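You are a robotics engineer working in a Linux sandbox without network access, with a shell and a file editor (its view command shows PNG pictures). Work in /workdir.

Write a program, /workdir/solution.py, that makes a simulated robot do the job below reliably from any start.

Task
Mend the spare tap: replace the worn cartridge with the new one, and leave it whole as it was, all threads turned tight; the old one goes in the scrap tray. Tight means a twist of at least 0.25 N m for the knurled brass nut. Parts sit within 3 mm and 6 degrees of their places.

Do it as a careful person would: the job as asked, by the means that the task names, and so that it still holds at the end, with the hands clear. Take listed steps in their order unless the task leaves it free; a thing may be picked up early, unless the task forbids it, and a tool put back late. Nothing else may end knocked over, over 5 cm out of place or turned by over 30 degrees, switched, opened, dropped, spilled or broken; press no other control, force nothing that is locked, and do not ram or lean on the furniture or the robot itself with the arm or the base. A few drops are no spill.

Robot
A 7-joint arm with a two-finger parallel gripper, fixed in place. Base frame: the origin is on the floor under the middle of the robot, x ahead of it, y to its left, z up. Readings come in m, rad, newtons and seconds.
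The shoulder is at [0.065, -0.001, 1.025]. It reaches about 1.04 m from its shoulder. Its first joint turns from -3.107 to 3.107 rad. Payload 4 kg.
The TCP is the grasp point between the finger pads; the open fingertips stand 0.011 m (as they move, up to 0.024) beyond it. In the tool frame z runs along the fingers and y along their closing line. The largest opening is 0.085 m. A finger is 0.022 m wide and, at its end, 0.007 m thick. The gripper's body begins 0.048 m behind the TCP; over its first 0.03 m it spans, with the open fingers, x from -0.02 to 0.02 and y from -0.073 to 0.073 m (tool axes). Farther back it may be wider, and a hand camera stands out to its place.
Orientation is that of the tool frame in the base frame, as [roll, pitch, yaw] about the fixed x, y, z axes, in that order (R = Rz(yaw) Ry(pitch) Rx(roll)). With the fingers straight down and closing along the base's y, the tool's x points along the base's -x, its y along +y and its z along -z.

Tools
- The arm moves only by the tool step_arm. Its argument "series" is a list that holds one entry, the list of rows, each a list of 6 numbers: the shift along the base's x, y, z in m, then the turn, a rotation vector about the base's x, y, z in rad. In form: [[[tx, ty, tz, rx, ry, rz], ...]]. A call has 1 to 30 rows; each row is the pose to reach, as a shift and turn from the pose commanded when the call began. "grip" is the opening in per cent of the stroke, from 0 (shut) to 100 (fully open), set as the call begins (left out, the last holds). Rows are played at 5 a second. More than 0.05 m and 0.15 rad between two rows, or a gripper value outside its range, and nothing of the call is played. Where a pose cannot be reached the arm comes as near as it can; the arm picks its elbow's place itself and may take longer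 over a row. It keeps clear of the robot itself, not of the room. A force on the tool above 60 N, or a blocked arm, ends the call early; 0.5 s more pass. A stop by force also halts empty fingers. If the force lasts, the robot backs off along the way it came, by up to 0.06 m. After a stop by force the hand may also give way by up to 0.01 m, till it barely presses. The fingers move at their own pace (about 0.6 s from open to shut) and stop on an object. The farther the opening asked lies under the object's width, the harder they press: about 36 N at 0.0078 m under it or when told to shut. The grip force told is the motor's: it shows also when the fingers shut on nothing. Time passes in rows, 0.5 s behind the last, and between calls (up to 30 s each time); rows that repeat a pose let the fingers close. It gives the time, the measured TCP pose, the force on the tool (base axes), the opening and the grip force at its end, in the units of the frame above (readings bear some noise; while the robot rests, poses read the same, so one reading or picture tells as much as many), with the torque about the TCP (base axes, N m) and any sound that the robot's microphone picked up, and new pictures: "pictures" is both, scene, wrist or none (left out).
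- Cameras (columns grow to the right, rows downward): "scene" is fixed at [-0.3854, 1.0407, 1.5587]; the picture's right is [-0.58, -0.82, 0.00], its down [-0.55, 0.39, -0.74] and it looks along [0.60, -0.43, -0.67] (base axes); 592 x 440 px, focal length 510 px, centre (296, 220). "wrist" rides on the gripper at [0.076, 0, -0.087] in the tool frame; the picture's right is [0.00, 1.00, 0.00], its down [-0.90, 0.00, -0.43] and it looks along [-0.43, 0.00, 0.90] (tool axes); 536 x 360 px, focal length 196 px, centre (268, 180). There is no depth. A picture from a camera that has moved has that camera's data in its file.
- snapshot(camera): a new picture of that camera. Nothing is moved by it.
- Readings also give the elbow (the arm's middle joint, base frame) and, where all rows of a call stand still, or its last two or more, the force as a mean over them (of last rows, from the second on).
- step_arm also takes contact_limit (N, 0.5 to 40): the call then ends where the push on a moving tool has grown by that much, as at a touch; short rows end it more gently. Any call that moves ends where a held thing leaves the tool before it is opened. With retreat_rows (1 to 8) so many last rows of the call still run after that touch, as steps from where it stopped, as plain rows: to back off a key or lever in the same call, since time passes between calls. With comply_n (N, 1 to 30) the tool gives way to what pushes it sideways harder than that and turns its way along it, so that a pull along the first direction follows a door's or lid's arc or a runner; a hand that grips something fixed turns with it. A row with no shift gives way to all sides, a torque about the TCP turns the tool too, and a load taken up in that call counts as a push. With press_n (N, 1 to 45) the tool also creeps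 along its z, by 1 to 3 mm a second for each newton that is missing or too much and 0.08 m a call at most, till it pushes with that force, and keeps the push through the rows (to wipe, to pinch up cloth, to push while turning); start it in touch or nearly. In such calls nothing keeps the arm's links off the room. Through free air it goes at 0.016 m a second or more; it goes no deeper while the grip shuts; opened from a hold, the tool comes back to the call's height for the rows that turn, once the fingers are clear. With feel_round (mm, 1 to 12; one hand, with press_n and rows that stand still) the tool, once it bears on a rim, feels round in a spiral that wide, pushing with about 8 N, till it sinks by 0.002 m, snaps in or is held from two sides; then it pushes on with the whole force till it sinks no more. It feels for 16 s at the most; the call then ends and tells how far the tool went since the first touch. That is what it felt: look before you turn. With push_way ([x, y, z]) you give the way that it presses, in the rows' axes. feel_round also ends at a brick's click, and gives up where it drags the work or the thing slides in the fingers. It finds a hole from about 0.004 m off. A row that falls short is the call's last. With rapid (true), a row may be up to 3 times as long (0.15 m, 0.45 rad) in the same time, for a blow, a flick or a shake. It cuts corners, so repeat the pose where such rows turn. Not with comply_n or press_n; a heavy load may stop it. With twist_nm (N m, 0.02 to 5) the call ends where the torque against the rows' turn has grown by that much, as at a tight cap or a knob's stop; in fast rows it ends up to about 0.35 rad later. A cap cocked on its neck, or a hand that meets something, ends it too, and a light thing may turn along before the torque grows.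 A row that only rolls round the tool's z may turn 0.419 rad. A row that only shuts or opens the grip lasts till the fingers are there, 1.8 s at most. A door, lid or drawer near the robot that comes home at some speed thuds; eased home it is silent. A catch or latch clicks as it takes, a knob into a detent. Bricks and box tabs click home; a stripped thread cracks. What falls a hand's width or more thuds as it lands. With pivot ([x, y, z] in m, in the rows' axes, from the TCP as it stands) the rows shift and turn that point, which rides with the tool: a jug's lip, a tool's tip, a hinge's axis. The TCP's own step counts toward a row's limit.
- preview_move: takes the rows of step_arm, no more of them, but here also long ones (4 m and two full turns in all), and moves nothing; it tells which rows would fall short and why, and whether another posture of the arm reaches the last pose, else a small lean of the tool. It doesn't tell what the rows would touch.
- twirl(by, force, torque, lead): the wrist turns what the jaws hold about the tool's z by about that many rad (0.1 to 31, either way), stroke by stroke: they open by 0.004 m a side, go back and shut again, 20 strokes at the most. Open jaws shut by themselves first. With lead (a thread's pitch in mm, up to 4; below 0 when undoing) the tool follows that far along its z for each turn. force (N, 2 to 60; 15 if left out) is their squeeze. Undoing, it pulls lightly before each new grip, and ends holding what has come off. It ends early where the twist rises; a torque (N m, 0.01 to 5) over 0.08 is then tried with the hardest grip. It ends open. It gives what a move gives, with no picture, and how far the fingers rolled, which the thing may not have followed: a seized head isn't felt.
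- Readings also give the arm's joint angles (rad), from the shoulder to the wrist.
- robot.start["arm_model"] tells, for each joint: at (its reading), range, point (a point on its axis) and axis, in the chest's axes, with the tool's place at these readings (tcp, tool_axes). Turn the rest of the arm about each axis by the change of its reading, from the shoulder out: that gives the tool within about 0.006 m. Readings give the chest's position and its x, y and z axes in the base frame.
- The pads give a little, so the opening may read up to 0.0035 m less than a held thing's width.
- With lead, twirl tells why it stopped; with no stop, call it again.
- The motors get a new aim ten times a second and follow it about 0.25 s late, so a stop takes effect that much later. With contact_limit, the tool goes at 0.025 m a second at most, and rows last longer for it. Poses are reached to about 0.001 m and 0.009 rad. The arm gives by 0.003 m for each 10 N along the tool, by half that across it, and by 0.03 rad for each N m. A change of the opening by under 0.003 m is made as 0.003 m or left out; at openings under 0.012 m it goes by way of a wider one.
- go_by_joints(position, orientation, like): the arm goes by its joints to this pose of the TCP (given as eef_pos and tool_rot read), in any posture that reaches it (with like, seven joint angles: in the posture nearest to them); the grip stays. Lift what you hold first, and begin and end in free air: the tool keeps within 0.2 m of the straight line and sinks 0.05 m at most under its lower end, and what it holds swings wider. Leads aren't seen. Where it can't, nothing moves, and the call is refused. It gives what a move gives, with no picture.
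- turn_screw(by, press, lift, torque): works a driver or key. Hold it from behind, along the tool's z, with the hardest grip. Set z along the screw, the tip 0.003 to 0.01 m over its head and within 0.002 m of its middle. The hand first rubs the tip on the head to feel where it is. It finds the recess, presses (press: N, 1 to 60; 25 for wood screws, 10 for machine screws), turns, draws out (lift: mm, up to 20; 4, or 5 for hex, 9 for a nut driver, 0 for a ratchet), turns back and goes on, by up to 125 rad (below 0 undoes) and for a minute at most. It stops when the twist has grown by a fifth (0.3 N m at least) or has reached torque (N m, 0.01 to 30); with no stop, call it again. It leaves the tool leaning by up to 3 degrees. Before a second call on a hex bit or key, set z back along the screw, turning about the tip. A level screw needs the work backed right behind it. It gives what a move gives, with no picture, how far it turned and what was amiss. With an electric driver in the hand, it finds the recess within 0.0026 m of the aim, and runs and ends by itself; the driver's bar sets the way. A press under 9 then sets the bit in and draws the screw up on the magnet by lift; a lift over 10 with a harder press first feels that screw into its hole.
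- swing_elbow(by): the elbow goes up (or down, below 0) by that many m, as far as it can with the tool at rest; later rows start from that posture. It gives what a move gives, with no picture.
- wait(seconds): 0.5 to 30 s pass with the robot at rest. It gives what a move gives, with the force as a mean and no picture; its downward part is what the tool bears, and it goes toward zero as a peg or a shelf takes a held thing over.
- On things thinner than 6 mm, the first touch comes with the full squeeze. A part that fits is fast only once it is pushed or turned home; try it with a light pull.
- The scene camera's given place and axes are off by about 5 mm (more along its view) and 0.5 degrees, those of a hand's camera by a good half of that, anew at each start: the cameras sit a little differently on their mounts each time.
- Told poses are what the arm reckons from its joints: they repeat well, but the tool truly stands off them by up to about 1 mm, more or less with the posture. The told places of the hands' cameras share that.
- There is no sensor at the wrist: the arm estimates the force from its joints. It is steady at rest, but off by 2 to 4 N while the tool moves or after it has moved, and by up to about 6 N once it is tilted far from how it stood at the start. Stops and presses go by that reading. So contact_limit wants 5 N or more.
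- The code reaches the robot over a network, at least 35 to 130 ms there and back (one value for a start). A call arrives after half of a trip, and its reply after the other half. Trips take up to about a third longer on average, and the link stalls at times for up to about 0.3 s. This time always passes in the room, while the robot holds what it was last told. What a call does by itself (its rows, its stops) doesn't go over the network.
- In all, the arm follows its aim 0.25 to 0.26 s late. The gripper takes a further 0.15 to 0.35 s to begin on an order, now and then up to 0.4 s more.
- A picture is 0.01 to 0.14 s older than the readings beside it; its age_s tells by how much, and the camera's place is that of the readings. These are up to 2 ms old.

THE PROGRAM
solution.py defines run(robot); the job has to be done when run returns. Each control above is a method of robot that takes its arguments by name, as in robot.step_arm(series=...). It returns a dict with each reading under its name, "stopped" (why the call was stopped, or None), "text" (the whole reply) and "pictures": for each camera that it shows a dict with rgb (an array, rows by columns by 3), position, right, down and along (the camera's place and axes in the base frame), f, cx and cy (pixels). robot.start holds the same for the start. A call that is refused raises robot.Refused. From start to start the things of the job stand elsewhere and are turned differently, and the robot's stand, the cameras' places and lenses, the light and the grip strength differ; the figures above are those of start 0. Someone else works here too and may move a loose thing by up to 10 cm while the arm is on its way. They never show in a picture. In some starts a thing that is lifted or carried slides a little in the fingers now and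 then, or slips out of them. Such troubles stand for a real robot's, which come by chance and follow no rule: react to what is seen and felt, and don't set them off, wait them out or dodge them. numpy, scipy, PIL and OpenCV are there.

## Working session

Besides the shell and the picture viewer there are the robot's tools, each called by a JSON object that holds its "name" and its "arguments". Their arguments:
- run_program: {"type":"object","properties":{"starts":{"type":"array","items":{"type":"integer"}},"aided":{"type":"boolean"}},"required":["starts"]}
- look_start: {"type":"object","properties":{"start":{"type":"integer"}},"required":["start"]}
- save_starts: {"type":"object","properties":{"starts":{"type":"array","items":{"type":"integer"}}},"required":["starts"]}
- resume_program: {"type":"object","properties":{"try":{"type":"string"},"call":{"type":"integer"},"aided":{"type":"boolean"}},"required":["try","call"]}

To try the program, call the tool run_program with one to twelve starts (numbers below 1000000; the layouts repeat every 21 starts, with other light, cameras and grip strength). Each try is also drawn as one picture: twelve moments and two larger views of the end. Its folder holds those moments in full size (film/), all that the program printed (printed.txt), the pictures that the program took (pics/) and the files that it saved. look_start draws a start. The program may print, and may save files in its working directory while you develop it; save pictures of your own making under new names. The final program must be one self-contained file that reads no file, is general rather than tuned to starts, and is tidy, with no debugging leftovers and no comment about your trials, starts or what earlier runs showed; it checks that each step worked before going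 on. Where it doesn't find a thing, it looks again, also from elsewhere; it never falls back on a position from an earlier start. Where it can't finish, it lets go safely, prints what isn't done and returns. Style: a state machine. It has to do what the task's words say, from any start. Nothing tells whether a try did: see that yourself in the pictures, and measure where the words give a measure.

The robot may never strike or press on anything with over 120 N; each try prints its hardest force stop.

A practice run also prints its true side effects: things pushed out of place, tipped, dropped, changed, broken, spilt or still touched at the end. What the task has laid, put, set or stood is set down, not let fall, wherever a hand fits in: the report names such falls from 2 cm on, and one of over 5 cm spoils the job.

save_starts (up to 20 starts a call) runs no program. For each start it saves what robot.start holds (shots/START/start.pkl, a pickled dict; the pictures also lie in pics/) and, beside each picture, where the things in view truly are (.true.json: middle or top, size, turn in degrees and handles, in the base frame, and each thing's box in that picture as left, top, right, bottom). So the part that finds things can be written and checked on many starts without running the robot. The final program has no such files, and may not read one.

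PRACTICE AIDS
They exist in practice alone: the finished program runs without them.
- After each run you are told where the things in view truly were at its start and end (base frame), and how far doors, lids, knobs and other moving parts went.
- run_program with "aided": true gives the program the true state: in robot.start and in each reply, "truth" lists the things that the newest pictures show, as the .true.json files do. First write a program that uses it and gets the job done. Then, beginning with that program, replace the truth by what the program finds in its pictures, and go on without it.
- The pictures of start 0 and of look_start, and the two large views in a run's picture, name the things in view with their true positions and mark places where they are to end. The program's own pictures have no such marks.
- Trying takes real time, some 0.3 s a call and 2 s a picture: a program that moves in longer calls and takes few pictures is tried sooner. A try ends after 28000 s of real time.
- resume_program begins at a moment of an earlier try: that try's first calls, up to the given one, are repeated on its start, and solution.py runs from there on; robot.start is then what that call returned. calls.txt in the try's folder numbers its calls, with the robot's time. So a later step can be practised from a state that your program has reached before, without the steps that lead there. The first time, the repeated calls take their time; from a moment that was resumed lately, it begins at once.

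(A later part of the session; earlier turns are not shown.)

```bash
rep("highest = max(z for _, z in tap_shape(bench.stack).rings)","highest = tap_shape(bench.stack).top")
rep('''        self.look_at_tap(bench.stack, bench.stack[:-1])
        if part not in bench.stack:
            print(f'INSPECT: the {part.name} is not on the tap')
            bench.loose[part] = bench.tap
''','''        if not self.is_on_tap(part):
            print(f'INSPECT: the {part.name} is not on the tap')
''')
between("        if arm.load and part not in bench.stack and arm.holds(part):","    def leave(",'''        if arm.holds_load() and part not in bench.stack:
            arm.rise()
            return self.destination()
        arm.load, lost_at = None, arm.tcp
        if arm.pinches() and part not in bench.stack:
            arm.touch(at_height(arm.point, TABLE + FINGERTIP))
        self.let_go()
        arm.rise()
        if part not in bench.stack and part not in bench.loose:
            if apart(lost_at, bench.tap) < .08:
                self.is_on_tap(part)
            else:
                self.lose(part, lost_at)
        return State.CHOOSE

    def give_up(self):
        """Set down whatever is held."""
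        if self.arm.holds_load() and self.part not in self.bench.stack:
            for _ in range(4):
                if self.set_down() is State.CHOOSE:
                    break
        elif self.part:
            self.let_go()
        return State.LEAVE

''')
open('dev.py','w').write(s)

s=open('shim.py').read()
between("_wrap(View,'search'","def _tap(","_wrap(View,'search',lambda r,v,sh,c,reach,*a,**k: print('   search',round(reach,3),round(float(r.score),2),round(1000*float(apart(r.point,c))),'z',round(r.point[2],4)))\n")
rep("def _tap(r,j,*a):","def _tap(r,j,*a,**k):")
between("def _loose(","_mh=",'''_fr=find_rest
def find_rest(view,part,centre,reach,toppled=False):
    import time; t0=time.process_time(); r=_fr(view,part,centre,reach,toppled); t=_true_foot(part.name)
    print('   rest',part.name,round(reach,3),toppled,round(float(r.score),2),_r(r.point,4),round(r.tilt,1),round(math.degrees(r.heading)),*(('err',_r((r.point-t[0])*1000),'tilt',t[1]['tilt'],t[1]['yaw'],t[1]['centre']) if t else ()),round(time.process_time()-t0,1))
    return r
''')
between("_wrap(Bench,'free_spot'","_wrap(View,'tray'",'''_wrap(Bench,'free_spot',lambda r,b,p,h,n: print('   spot',_r(r[0],3),'radius',round(float(apart(r[0],SHOULDER)),3),'edge',_r(b.read(b.from_edge,r[0]),3),'tall',_r(b.read(b.from_tall,r[0]),3),'turn',round(r[1]-azimuth(r[0]),2),'ease',_r(b.best_heading(p,h,r[0])[0],3)))
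_wrap(Bench,'best_grasp',lambda r,b,p: print('   grasp turn',round(r.heading-azimuth(r.tcp),2),'lean',round(r.lean,2),'release',round(r.hold.lean,2),'ease',_r(b.ease(p,r.tcp,r.heading,r.lean,r.gap,r.hold.twist),3)))
def _chart(r,b,v):
    im=np.dstack([b.bare*120,(b.from_edge>0)*80,(b.from_tall==0)*255]).astype('u1'); cv2.imwrite('chart.png',im[::-1])
_wrap(Bench,'chart_table',_chart)
_rec=Job.recover
def _recover(j):
    print('   at',j.arm.reply['eef_pos'],j.arm.reply['finger_gap'],j.arm.reply['finger_force'],j.arm.reply['stopped'],[l for l in j.arm.reply['text'].splitlines() if l.startswith('heard')])
    r=j.robot.snapshot(camera='scene'); print('   ',[t for t in r.get('truth') or [] if j.part and t['name']==_NM[j.part.name]])
    return _rec(j)
Job.recover=_recover
''')
rep("loose={k.name:v for k,v in j.bench.loose.items()}","loose={k.name:(v.point,v.tilt,v.heading) for k,v in j.bench.loose.items()},balance=j.balance")
open('shim.py','w').write(s)
E
awk '$2>296 && $2<306' runs/017_start3/calls.txt
cat > tmp/t6.py <<'E'
import sys; sys.path.insert(0,'/workdir')
from dev import *
import pickle,glob,time
fs=sorted(glob.glob('runs/017_start3/*.pkl')); D=[pickle.load(open(f,'rb')) for f in fs]
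bal=white_balance(D[0]['pic']); mount=np.zeros(6); tap=D[1]['tap']
for play in(.004,.001):
    views=[View(d['pic'],mount,bal) for d in D[:6]]; tap,mount=fit_mount(views,tap,play); print(tap,mount*1000)
b=Bench(); b.tap=tap; b.spout=D[7]['spout']; b.tray=views[0].tray(); b.loose[NEW]=find_rest(views[0],NEW,at_height(views[0].eye,TABLE+.003),.6); print(b.loose)
b.chart_table(views); im=np.dstack([b.bare*120,(b.from_edge>0)*80,(b.from_tall==0)*255]).astype('u1')
for p in AS_FOUND[:0:-1]+[NEW]:
    t=time.time(); h=Hold(np.array([0,0,p.grip])); 
    if p is NEW: g=b.best_grasp(NEW); print(g); h=g.hold
    spot,hd=b.free_spot(p,h,tap if p is not NEW else g.tcp); b.loose[p]=Rest(spot,0,hd); b.stack=b.stack[:-1]; print(p.name,spot,apart(spot,SHOULDER),hd-azimuth(spot),b.read(b.from_edge,spot),b.best_heading(p,h,spot)[0],time.time()-t)
for a,c,half,_ in b.obstacles(): cv2.line(im,*[tuple(((x[:2]+1.2)/.005).astype(int).tolist()) for x in(a,c)],(0,255,255),max(1,int(2*half/.005)))
cv2.circle(im,(252,240),136,(255,255,255)); cv2.imwrite('tmp/a.png',cv2.resize(im[::-1][:260,160:],None,fx=3,fy=3))
E
python tmp/t6.py
```

```text
176 299.1 s step_arm
177 300.2 s step_arm
178 302.1 s step_arm
179 302.9 s step_arm
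180 304.3 s step_arm
[0.37345033 0.48767456 0.74      ] [ 1.0345171   2.2201058  -7.02200159 -0.81756746  2.32867265  0.61520276]
[0.37343664 0.48767078 0.74      ] [ 0.99236711  2.28162027 -7.02928873 -0.64579627  2.41990032  0.71115377]
{Part(name='new cartridge', shape=Shape(drums=((0.0174, 0, 0.038), (0.0123, 0.038, 0.046), (0.006, 0.046, 0.071)), rings=((0.0174, 0), (0.0174, 0.038), (0.0123, 0.046), (0.006, 0.071)), colours=(('blue', 0.0175, 0.024), ('blue', 0.015, 0.038), ('blue', 0.009, 0.046)), lines=(), axes=array([[1., 0., 0.],
       [0., 1., 0.],
       [0., 0., 1.]]), foot=array([0., 0., 0.])), toppled=Shape(drums=((0.0174, 0, 0.038), (0.0123, 0.038, 0.046), (0.006, 0.046, 0.071)), rings=((0.0174, 0), (0.0174, 0.038), (0.0123, 0.046), (0.006, 0.071)), colours=(('blue', 0.0175, 0.024), ('blue', 0.015, 0.038), ('blue', 0.009, 0.046)), lines=(), axes=array([[1., 0., 0.],
       [0., 1., 0.],
       [0., 0., 1.]]), foot=array([0., 0., 0.])), width=0.0347, seat=0.104, grip=0.053, waist=0.019, proud=0.0, squeeze=0.0, room=0.018, press_gap=0.0): Rest(point=array([0.1189611 , 0.81358236, 0.7433878 ]), tilt=0.0, heading=np.float64(-2.893937720573944e-14), score=np.float64(0.3057758401344313))}
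lever [0.135 0.675 0.74 ] 0.6791538853602634 0.0 0.13299997 0.03 3.1945481300354004
dome [0.525 0.495 0.74 ] 0.6791538853602548 0.2749999999999998 0.28398457 0.023342021379752644 2.0800974369049072
nut [0.585 0.195 0.74 ] 0.5600446410777881 0.0 0.11199997 0.03 2.373964786529541
washer [0.165 0.585 0.74 ] 0.5943483826847259 1.1 0.09099998 0.0278 3.999664783477783
Grasp(tcp=array([0.11854006, 0.80777264, 0.78085581]), heading=np.float64(1.4984518356135839), lean=np.float64(0.4), gap=0.0527, hold=Hold(foot=array([-0.00922559,  0.        ,  0.03677866]), lean=np.float64(0.4), twist=0, tilt=0.0, toppled=False))
new cartridge [0.42  0.315 0.74 ] 0.47835656157301204 0.0 0.083999984 0.03 4.398772954940796
```

View /workdir/tmp/a.png

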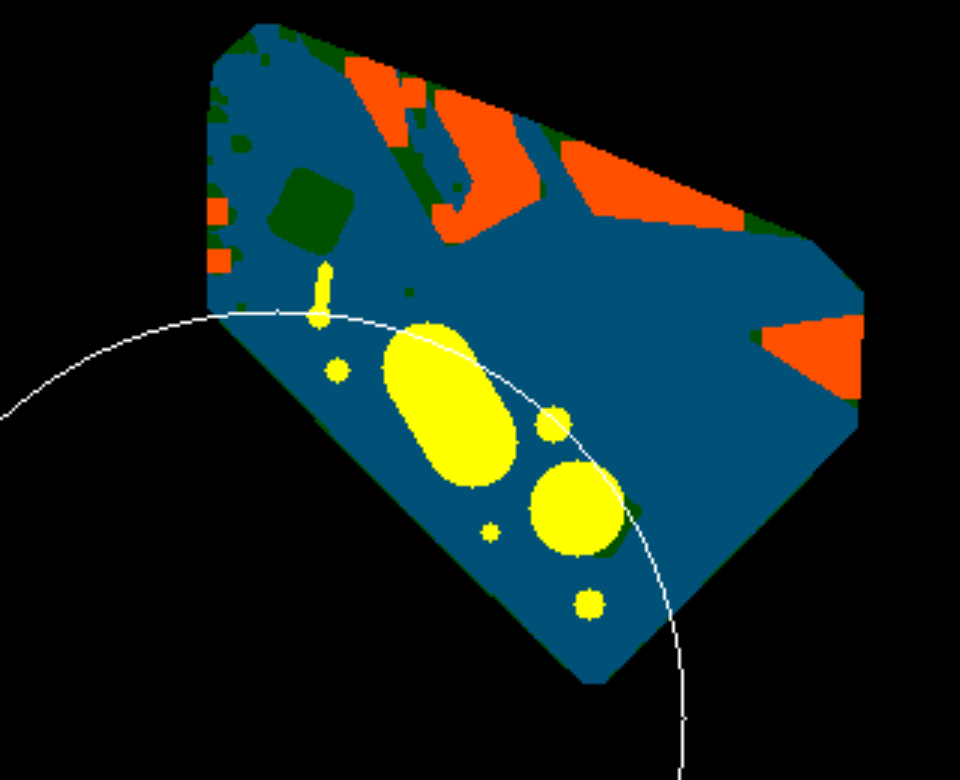

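```bash
cd /workdir && ls && wc -l dev.py shim.py
```

```text
aided1.py
aided2.py
dev.py
dev_v1.py
lib0.py
mont.py
pics
pk.py
pl.sh
runs
shim.py
shots
solution.py
start0
tmp
vis.py
 1295 dev.py
   84 shim.py
 1379 total
```

```bash
cd /workdir && sed -n 1,520p dev.py
```

```text
"""Mend the spare tap: take it apart, scrap the worn cartridge and rebuild it round the new one.

The job is a state machine (class Job). Things are found by matching their outlines and colours
in the wrist camera's pictures; seats are found by touch. Lengths are in m, angles in rad.
"""
import math
from collections import Counter
from dataclasses import dataclass, field, replace
from enum import Enum, auto

import cv2
import numpy as np
from scipy.optimize import least_squares
from scipy.spatial.transform import Rotation

UP = np.array([0.0, 0.0, 1.0])
TABLE = 0.74                # height of the table top
CRUISE = TABLE + 0.23       # TCP height at which a held part clears the tap
SHOULDER = np.array([0.06, 0.0, 1.025])
WRIST = 0.31                # from the TCP back to the wrist
REACH = 0.725               # from the shoulder to the wrist
STROKE = 0.085              # widest opening of the fingers
FINGERTIP = 0.023           # how far nearly shut fingers stand beyond the TCP
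PITCH = 0.0015              # of the nut's thread
THREAD = 8 * math.pi        # turning from snug to off
TORQUE = 0.35               # N m for the nut, with a margin over the 0.25 asked for
BOARD = 0.036               # thickness of the tap's board
UPRIGHT, LYING, INVERTED = 0.0, math.pi / 2, math.pi
SURE = 0.30                 # score from which a match is believed
LIKELY = 0.24               # and from which it is worth a closer look


class Mishap(Exception):
    """A step went wrong; the job can go on after a fresh look."""


class Stuck(Exception):
    """The job cannot go on."""


# ---------------------------------------------------------------- shapes of the tap and its parts

@dataclass(frozen=True, eq=False)
class Shape:
    """A thing described about its axis, with heights counted from its foot."""
    drums: tuple = ()       # solid cylinders: radius, bottom, top
    rings: tuple = ()       # circular edges: radius, height
    colours: tuple = ()     # circles on coloured faces: colour, radius, height
    lines: tuple = ()       # straight edges, x pointing ahead: two ends
    axes: np.ndarray = field(default_factory=lambda: np.eye(3))     # how it is turned and
    foot: np.ndarray = field(default_factory=lambda: np.zeros(3))   # shifted from its anchor

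    def raised(self, by):
        return Shape(tuple((r, low + by, high + by) for r, low, high in self.drums),
                     tuple((r, z + by) for r, z in self.rings),
                     tuple((name, r, z + by) for name, r, z in self.colours),
                     tuple((a + by * UP, b + by * UP) for a, b in self.lines))

    def under(self, top):
        """This shape with another on it, whose colours are the ones that show."""
        return Shape(self.drums + top.drums, self.rings + top.rings, top.colours, self.lines + top.lines)

    @property
    def top(self):
        return max(z * self.axes[2, 2] for _, z in self.rings) + self.foot[2]

    def showing(self, points, eye):
        """Which of its own points are not behind one of its drums, for an eye given from its anchor."""
        ray = (eye - self.foot) @ self.axes - points + 1e-9
        nearest = -(points * ray)[:, :2].sum(1) / (ray[:, :2] ** 2).sum(1)
        behind = np.zeros(len(points), bool)
        for radius, low, high in self.drums:
            ends = [np.maximum((z - points[:, 2]) / ray[:, 2], 0) for z in (low + .0003, high - .0012)]
            enter, leave = np.sort(ends, axis=0)
            passing = points + ray * np.clip(nearest, enter, leave)[:, None]
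            behind |= (leave > 0) & (np.hypot(passing[:, 0], passing[:, 1]) < radius - .0003)
        return ~behind

    def outline(self, eye, spacing=.002):
        """Points and tangents of the edges and silhouettes that an eye sees, all given from the anchor."""
        pieces = [circle(r, z, spacing) for r, z in self.rings] + [segment(a, b, spacing) for a, b in self.lines]
        own_eye = (eye - self.foot) @ self.axes
        away, bearing = math.hypot(*own_eye[:2]), math.atan2(own_eye[1], own_eye[0])
        for radius, low, high in self.drums:
            for side in (-1, 1) if away > 1.3 * radius else ():
                foot = radius * ahead(bearing + side * math.acos(radius / away))
                foreshortened = np.linalg.norm(own_eye - high * UP) / away
                pieces.append(segment(foot + low * UP, foot + high * UP, spacing * foreshortened))
        points, tangents = (np.vstack(x) for x in zip(*pieces))
        seen = self.showing(points, eye)
        return self.foot + points[seen] @ self.axes.T, tangents[seen] @ self.axes.T

    def patches(self, eye):
        """The coloured faces that an eye sees, as a colour and points."""
        for name, radius, z in self.colours:
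            points = circle(radius, z, radius / 2)[0]
            points = points[self.showing(points, eye)]
            if len(points):
                yield name, self.foot + points @ self.axes.T


@dataclass(frozen=True, eq=False)
class Part:
    name: str
    shape: Shape
    toppled: Shape          # its looks from the side and from below
    width: float
    seat: float             # height of its foot over the table when it is home on the tap
    grip: float             # height of the TCP over its foot when it is held upright
    waist: float            # how far from its foot it is gripped when it has toppled
    proud: float = 0.0      # how far it rests above its seat until it is pressed or screwed home
    squeeze: float = 0.0    # opening to ask for when gripping it
    room: float = 0.018     # extra opening with which the fingers go round it
    press_gap: float = 0.0  # opening with which the fingertips press it home, if it snaps on

    @property
    def height(self):
        return self.shape.top

    def waist_height(self, tilt):
        return {UPRIGHT: self.waist, LYING: self.width / 2, INVERTED: self.height - self.waist}[tilt]

    def resting(self, tilt, heading, twist=0.0):
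        """Its shape when tipped toward heading, anchored on the table under its waist."""
        if tilt == UPRIGHT:
            return self.shape
        axes = Rotation.from_euler('ZYZ', [heading, tilt, twist]).as_matrix()
        return replace(self.toppled, axes=axes, foot=self.waist_height(tilt) * UP - self.waist * axes[:, 2])


def mirrored(x0, z0, x1, z1, y):
    return tuple(((x0, side, z0), (x1, side, z1)) for side in (-y, y))


CARTRIDGE = Shape(((.0174, 0, .038), (.0123, .038, .046), (.006, .046, .071)),
                  ((.0174, 0), (.0174, .038), (.0123, .046), (.006, .071)))
BLUE_CARTRIDGE = replace(CARTRIDGE, colours=(('blue', .0175, .024), ('blue', .015, .038), ('blue', .009, .046)))
RING = Shape(((.018, 0, .004),), ((.018, .001), (.018, .004), (.013, .004)), (('red', .0155, .004),))
NUT_TOP = Shape(((.0243, 0, .029),), ((.0243, 0), (.0243, .029), (.0125, .0298)),
                (('brass', .016, .0298), ('brass', .021, .0298)))
NUT_SIDE = NUT_TOP.under(Shape(rings=((.021, 0),), colours=(('brass', .0244, .015), ('brass', .017, 0))))
DOME_TOP = Shape(((.028, 0, .0365), (.0245, .0365, .0415)), ((.028, 0), (.028, .0365), (.0105, .043)),
                 (('grey', .015, .043), ('grey', .02, .043)))
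DOME_SIDE = DOME_TOP.under(Shape(rings=((.0255, 0),)))
HUB_TOP = Shape(rings=((.01775, .025), (.006, .0255)), colours=(('dot', .0035, .0255), ('grey', .012, .025)))
HUB = Shape(((.022, 0, .020), (.01775, .020, .025)), ((.022, 0), (.022, .020))).under(HUB_TOP)
HANDLE = Shape(lines=mirrored(.028, .0235, .080, .032, .006))
HUB_SIDE = HUB.under(HANDLE).under(Shape(rings=((.0065, 0),)))

WORN = Part('worn cartridge', CARTRIDGE, CARTRIDGE, width=.0347, seat=.104, grip=.053, waist=.019)
NEW = Part('new cartridge', BLUE_CARTRIDGE, BLUE_CARTRIDGE, width=.0347, seat=.104, grip=.053, waist=.019)
WASHER = Part('washer', RING, RING, width=.036, seat=.142, grip=.0235, waist=.002, squeeze=.033, room=.009)
NUT = Part('nut', NUT_TOP, NUT_SIDE, width=.0485, seat=.1207, grip=.0253, waist=.016, proud=.006)
DOME = Part('dome', DOME_TOP, DOME_SIDE, width=.056, seat=.118, grip=.037, waist=.019, proud=.0015, press_gap=.022)
LEVER = Part('lever', HUB, HUB_SIDE, width=.044, seat=.161, grip=.025, waist=.001, proud=.0015, press_gap=.014)
BODY = Shape(((.026, .036, .120), (.021, .120, .132)), ((.026, .120), (.021, .132), (.01775, .132)))
SPOUT = Shape(lines=mirrored(.04, .083, .14, .118, .011) + mirrored(-.07, .036, .15, .036, .064)
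              + (((-.075, -.06, .036), (-.075, .06, .036)),))
AS_FOUND = [WORN, WASHER, NUT, DOME, LEVER]
MENDED = [NEW, WASHER, NUT, DOME, LEVER]


def tap_shape(stack):
    shape = BODY
    for part in stack:
        shape = shape.under(part.shape.raised(part.seat))
    return shape


# ---------------------------------------------------------------- geometry

def wrap(angle):
    return (angle + math.pi) % (2 * math.pi) - math.pi


def ahead(heading):
    return np.array([math.cos(heading), math.sin(heading), 0.0])


def at_height(point, z):
    return np.array([point[0], point[1], z])


def apart(a, b):
    """Level distance."""
    return np.linalg.norm((a - b)[..., :2], axis=-1)


def azimuth(point):
    return math.atan2(point[1] - SHOULDER[1], point[0] - SHOULDER[0])


def spin(angle):
    return Rotation.from_rotvec(angle * UP).as_matrix()


def frame(heading, lean=0.0):
    """Tool axes with the camera's side toward heading and the fingers leaning that way from straight down."""
    x = math.cos(lean) * ahead(heading) + math.sin(lean) * UP
    z = math.sin(lean) * ahead(heading) - math.cos(lean) * UP
    return np.c_[x, np.cross(z, x), z]


def wrist_offset(point, heading, lean):
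    return point - WRIST * frame(heading, lean)[:, 2] - SHOULDER


def within_reach(point, heading, lean=0.0):
    """The point, drawn toward the robot as far as the arm needs it."""
    wrist = wrist_offset(point, heading, lean)
    excess = 1 - math.sqrt(REACH ** 2 - wrist[2] ** 2) / math.hypot(*wrist[:2])
    return point - max(excess, 0) * at_height(wrist, 0)


def from_segment(points, a, b):
    """Level distance of points from the segment a-b."""
    along = (b - a)[:2]
    share = np.clip((points - a)[..., :2] @ along / max(along @ along, 1e-12), 0, 1)
    return apart(points, a + share[..., None] * (b - a))


def circle(radius, z, spacing):
    """Points and tangents."""
    a = np.linspace(0, 2 * math.pi, max(8, int(2 * math.pi * radius / spacing)), endpoint=False)
    return np.c_[radius * np.cos(a), radius * np.sin(a), np.full(len(a), z)], np.c_[-np.sin(a), np.cos(a), 0 * a]


def segment(a, b, spacing):
    """Points and tangents."""
    along = np.subtract(b, a)
    length = np.linalg.norm(along)
    n = max(2, int(length / spacing))
    return a + np.outer((np.arange(n) + .5) / n, along), np.tile(along / length, (n, 1))


# ---------------------------------------------------------------- seeing

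def ramp(x, zero, one):
    return np.clip((x - zero) / (one - zero), 0, 1)


def sample(image, pixels):
    """The image's values at any array of pixel positions; zero outside it."""
    flat = np.ascontiguousarray(pixels.reshape(-1, 2), 'f4')
    padded = np.pad(flat, ((0, -len(flat) % 1024), (0, 0))).reshape(-1, 1024, 2)
    values = cv2.remap(image, padded, None, cv2.INTER_LINEAR).reshape(-1, *image.shape[2:])
    return values[:len(flat)].reshape(pixels.shape[:-1] + image.shape[2:])


def white_balance(picture):
    """What to add to the logarithms of red, green and blue to give the table's wood its usual colour."""
    r, g, b = np.log(cv2.GaussianBlur(picture['rgb'].astype('f4'), (0, 0), 1) + 4).transpose(2, 0, 1)
    wood = (r - b > .45) & (r - g < .6) & (g > 3.9)
    if wood.mean() < .02:
        return np.zeros(3)
    return np.array([.27 - np.median((r - g)[wood]), 0, np.median((g - b)[wood]) - .42])


@dataclass
class Match:
    score: float
    point: np.ndarray       # where the shape's anchor is
    turn: float             # how far it had to be turned about the vertical


class Camera:
    """A picture's projection, with a correction of the camera's mount (shift and turn in its own axes)."""

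    def __init__(self, picture, mount):
        axes = np.c_[picture['right'], picture['down'], picture['along']]
        self.eye = np.array(picture['position']) + axes @ mount[:3]
        self.axes = axes @ Rotation.from_rotvec(mount[3:]).as_matrix()
        self.focal = picture['f']
        self.centre = np.array([picture['cx'], picture['cy']]) - .5

    def project(self, points):
        local = (points - self.eye) @ self.axes
        return self.centre + self.focal * local[..., :2] / np.maximum(local[..., 2:], 1e-3)


class View(Camera):
    """A picture prepared for matching shapes in it."""

    def __init__(self, picture, mount, balance):
        super().__init__(picture, mount)
        self.picture = picture
        rgb = cv2.GaussianBlur(picture['rgb'].astype('f4'), (0, 0), .7)
        brightness = cv2.GaussianBlur(rgb, (0, 0), 5).mean(2, keepdims=True) + 20
        gx, gy = (cv2.Scharr(rgb, -1, *way) / (32 * brightness) for way in ((1, 0), (0, 1)))
        self.gradients = np.dstack([(gx * gx).sum(2), (gx * gy).sum(2), (gy * gy).sum(2)])
        r, g, b = (np.log(rgb + 4) + balance.astype('f4')).transpose(2, 0, 1)
        self.colours = {
            'red': ramp(r - g, .5, .8) * ramp(g - b, .5, .3),
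            'blue': ramp(b - r, .3, .7),
            'brass': ramp(g - b, .7, 1.05),
            'grey': ramp(np.abs(r - b), .55, .3),
            'dot': np.maximum(ramp(r - g, .25, .5) * ramp(g - b, .35, .2), ramp(b - r, .15, .45)),
            'wood': ramp(r - b, .2, .6) * ramp(r - g, .6, .5) * ramp(g, 3.4, 3.7),
        }

    def colour(self, name, points):
        return sample(self.colours[name], self.project(points))

    def normals(self, points, tangents):
        pixels = self.project(points)
        along = self.project(points + 1e-4 * tangents) - pixels
        return pixels, along[..., ::-1] * [-1, 1] / np.maximum(np.linalg.norm(along, axis=-1, keepdims=True), 1e-9)

    def edges(self, pixels, normals):
        """The contrast across the normals, and how much that looks like an edge running this way (0 to 1)."""
        xx, xy, yy = np.moveaxis(sample(self.gradients, pixels), -1, 0)
        nx, ny = normals[..., 0], normals[..., 1]
        across = np.maximum(nx * nx * xx + 2 * nx * ny * xy + ny * ny * yy, 0)
        clean = np.maximum(np.sqrt(across) - np.sqrt(np.maximum(xx + yy - across, 0)), 0)
        return np.sqrt(across), clean / (clean + .05)

    def nearest_edges(self, points, tangents, slack):
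        """For each outline point the edge beside it: its pixel, its normal and its weight."""
        pixels, normals = self.normals(points, tangents)
        offsets = np.arange(-4, 4.1, .5)
        contrast, likeness = self.edges(pixels[:, None] + offsets[:, None] * normals[:, None], normals[:, None])
        before, middle, after = contrast[:, :-2], contrast[:, 1:-1], contrast[:, 2:]
        peak = (middle > before) & (middle >= after)
        where = offsets[1:-1] + peak * .25 * (after - before) / np.maximum(2 * middle - before - after, 1e-9)
        weight = peak * likeness[:, 1:-1] * np.exp(-.5 * (where / slack) ** 2)
        best = np.arange(len(points)), weight.argmax(1)
        return pixels + where[best][:, None] * normals, normals, weight[best]

    def align(self, points, tangents, pose, spread):
        """Draw an outline onto the picture's edges; returns the parameters and a score.

        pose maps parameters, which start at zero and may vary by about spread, to an origin and axes.
        """
        def posed(q):
            origin, axes = pose(q)
            return origin + points @ axes.T, tangents @ axes.T

        def miss(q):
            return ((self.project(posed(q)[0]) - targets) * normals).sum(1)

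        q, spread = np.zeros(len(spread)), np.array(spread)
        for slack in (2, 1.5, 1.2, 1, .8, .8, .7, .7, .7):
            targets, normals, weight = self.nearest_edges(*posed(q), slack)
            now = miss(q)
            slope = np.stack([(miss(q + .01 * step) - now) / .01 for step in np.diag(spread)], 1)
            weighted = slope.T * weight / 2
            q = q - spread * np.linalg.solve(weighted @ slope + np.eye(len(q)), weighted @ now + q / spread)
        return q, weight.mean()

    def tint(self, shape, anchors):
        """For each place of the anchor, how well the shape's coloured faces show their colours (0 to 1)."""
        shares = [self.colour(name, anchors[:, None] + points).mean(1)
                  for name, points in shape.patches(self.eye - anchors.mean(0))]
        return np.mean(shares, 0) if shares else np.ones(len(anchors))

    def match(self, shape, anchor, play):
        """Fit a shape that is very near anchor, at a height that is known to about play."""
        round_about = abs(shape.axes[2, 2]) > .9 and not shape.lines
        q, score = self.align(*shape.outline(self.eye - anchor), lambda q: (anchor + q[:3], spin(q[3])),
                              (.005, .005, play, 1e-6 if round_about else .1))
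        tint = self.tint(replace(shape, axes=spin(q[3]) @ shape.axes), anchor + q[None, :3])[0]
        return Match(score * (.4 + .6 * tint), anchor + q[:3], q[3])

    def scan(self, shape, centre, reach):
        """The likeliest places of a shape within reach of centre, as a rough score and an anchor."""
        step = 1.4 * (self.eye[2] - centre[2] - shape.top) / self.focal
        n = int(reach / step) + 1
        grid = centre + step * np.dstack([*np.mgrid[-n:n + 1, -n:n + 1], np.zeros((2 * n + 1, 2 * n + 1))])
        scores = np.zeros(grid.shape[:2], 'f4')
        for i in range(0, len(grid), 32):
            for j in range(0, len(grid), 32):
                tile = np.s_[i:i + 32, j:j + 32]
                anchors = grid[tile].reshape(-1, 3)
                if n > 16 and self.colour('wood', anchors).mean() < .03:
                    continue
                tint = self.tint(shape, anchors)
                if n <= 16 or tint.max() > .15:
                    points, tangents = shape.outline(self.eye - anchors.mean(0), 4 * step)
                    likeness = self.edges(*self.normals(anchors[:, None] + points, tangents))[1].mean(1)
                    scores[tile] = (likeness * (.4 + .6 * tint)).reshape(scores[tile].shape)
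        peaks = np.argwhere(scores == cv2.dilate(scores, np.ones((5, 5))))
        return [(scores[i, j], grid[i, j]) for i, j in peaks[np.argsort(-scores[tuple(peaks.T)])[:6]]]

    def search(self, shape, centre, reach, play):
        """The best match of a shape within reach of centre."""
        return max((self.match(shape, anchor, play) for _, anchor in self.scan(shape, centre, reach)),
                   key=lambda found: found.score)

    def heading(self, shape, foot, around=0.0, span=math.pi):
        """The turn about its axis at which a shape of straight edges fits best."""
        angles = around + np.arange(-span, span, .006)
        turns = Rotation.from_rotvec(np.outer(angles, UP)).as_matrix().transpose(0, 2, 1)
        points, tangents = shape.outline(self.eye - foot, .003)
        scores = self.edges(*self.normals(foot + points @ turns, tangents @ turns))[1].mean(1)
        return angles[np.convolve(scores, np.ones(5), 'same').argmax()]

    def tray(self):
        """The middle of the red tray's floor, or None."""
        cell = .004
        xs = np.arange(-.6, .6, cell)
        grid = at_height(self.eye, TABLE + .025) + np.dstack([*np.meshgrid(xs, xs), np.zeros((len(xs), len(xs)))])
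        red = cv2.morphologyEx((self.colour('red', grid) > .4).astype('u1'), cv2.MORPH_OPEN, np.ones((3, 3)))
        for blob in sorted(cv2.findContours(red, cv2.RETR_EXTERNAL, cv2.CHAIN_APPROX_SIMPLE)[0],
                           key=cv2.contourArea, reverse=True):
            (column, row), sides, _ = cv2.minAreaRect(blob)
            if .085 < min(sides) * cell < .14 and .115 < max(sides) * cell < .175:
                return at_height(grid[round(row), round(column)], TABLE + .004)
        return None


@dataclass
class Rest:
    """How a loose part rests."""
    point: np.ndarray       # on its support, under its waist
    tilt: float = UPRIGHT
    heading: float = 0.0    # of its top if it lies on its side, else of the lever's handle
    score: float = 0.0


def stances(part, toppled):
    """The tilts, headings and twists in which to look for a part."""
    found = [(UPRIGHT, 0.0, 0.0)]
    if toppled and part is not WASHER:
        headings = np.linspace(-math.pi, math.pi, 30, endpoint=False)
        found += [(LYING, heading, twist) for heading in headings for twist in ((-1.3, 1.3) if part is LEVER else (0,))]
        if part is LEVER:
            found += [(INVERTED, heading, math.pi) for heading in headings]
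        elif part in (NUT, DOME):
            found.append((INVERTED, 0.0, 0.0))
    return found


def find_rest(view, part, centre, reach, toppled=False):
    """The likeliest way in which a part rests near centre."""
    rough = sorted(((score, anchor, stance) for stance in stances(part, toppled)
                    for score, anchor in view.scan(part.resting(*stance), centre, reach)), key=lambda x: -x[0])
    rests = []
    for tilt in (UPRIGHT, LYING, INVERTED):
        for _, anchor, stance in [x for x in rough if x[2][0] == tilt][:12]:
            found = view.match(part.resting(*stance), anchor, .002 if part in (NEW, WORN) else .001)
            amid_wood = view.colour('wood', found.point + circle(.11, 0, .02)[0]).mean() > .2
            rests.append(Rest(found.point, tilt, stance[1] + found.turn, found.score * (amid_wood or reach < .03)))
    rest = max(rests, key=lambda rest: rest.score)
    if part is LEVER and rest.tilt == UPRIGHT:
        rest.heading = view.heading(HANDLE, rest.point)
    return rest


@dataclass
class Hold:
    """How a part sits in the fingers, and how it will rest when set down with the tool leaning by lean."""
    foot: np.ndarray        # the point of its support under it then, in the tool's frame
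    lean: float = 0.0
    twist: float = 0.0      # the part's heading less the tool's
    tilt: float = UPRIGHT
    toppled: bool = False   # it was taken up from its side or its head

    @property
    def fit_for_tap(self):
        return self.lean < .2 and not self.toppled

    @property
    def axes(self):
        return frame(0, self.lean).T @ spin(self.twist)

    def shifted(self, change):
        """After a shift in the tool's frame and a lean and twist about the middle of the pads."""
        pads = np.array([0, 0, .012])
        turn = frame(0, self.lean + change[3]).T @ frame(0, self.lean)
        return Hold(pads + change[:3] + turn @ (self.foot - pads), self.lean + change[3], self.twist + change[4])

    def tcp(self, foot, heading):
        """Where the TCP must be for the part to rest at foot."""
        return foot - frame(heading, self.lean) @ self.foot


def measure_hold(view, part, guess, tcp, tool):
    """The part's pose in the fingers, starting from a guess, and the fit's score."""
    shape = part.shape.under(HANDLE) if part is LEVER else part.shape
    spread = (.002, .0007, .002, .04, .08 if part is LEVER else 1e-6)
    fits = []
    for x, z in ((0, 0), (0, .003), (.002, 0), (-.002, 0), (0, .006), (0, -.003)):
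        start = guess.shifted([x, 0, z, 0, 0])

        def pose(change):
            hold = start.shifted(change)
            return tcp + tool @ hold.foot, tool @ hold.axes

        origin, axes = pose(np.zeros(5))
        points, tangents = shape.outline((view.eye - origin) @ axes, .0015)
        local = start.foot + points @ start.axes.T
        clear = (np.abs(local[:, 1]) < part.width / 2 - .003) | (np.abs(local[:, 2] - .008) > .018)
        change, score = view.align(points[clear], tangents[clear], pose, spread)
        fits.append((start.shifted(change), score))
    return max(fits, key=lambda fit: fit[1])


def fit_mount(views, tap, play):
    """The tap's axis and the camera's mount on which all views of the whole tap agree, or None."""
    middle = (LEVER.seat + LEVER.height) * UP
    hubs = [view.match(HUB_TOP.raised(LEVER.seat), view.search(tap_shape(AS_FOUND), tap, .015, play).point, play)
            for view in views]
    sights = [(view.picture, view.project(hub.point + middle)) for view, hub in zip(views, hubs) if hub.score > .2]
    if len(sights) < len(views) - 1:
        return None

    def misfit(x):
        misses = [Camera(picture, x[2:]).project(at_height(x, TABLE) + middle) - pixel for picture, pixel in sights]
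        return np.r_[np.concatenate(misses) / .25, x[2:] / [.002, .002, .004, .005, .005, .005]]

    fit = least_squares(misfit, np.r_[tap[:2], np.zeros(6)], x_scale=.001)
    return (at_height(fit.x, TABLE), fit.x[2:]) if np.abs(fit.fun).max() < 5 else None


# ---------------------------------------------------------------- moving

class Arm:
    """The robot's calls, keeping track of the commanded pose."""

    def __init__(self, robot):
```

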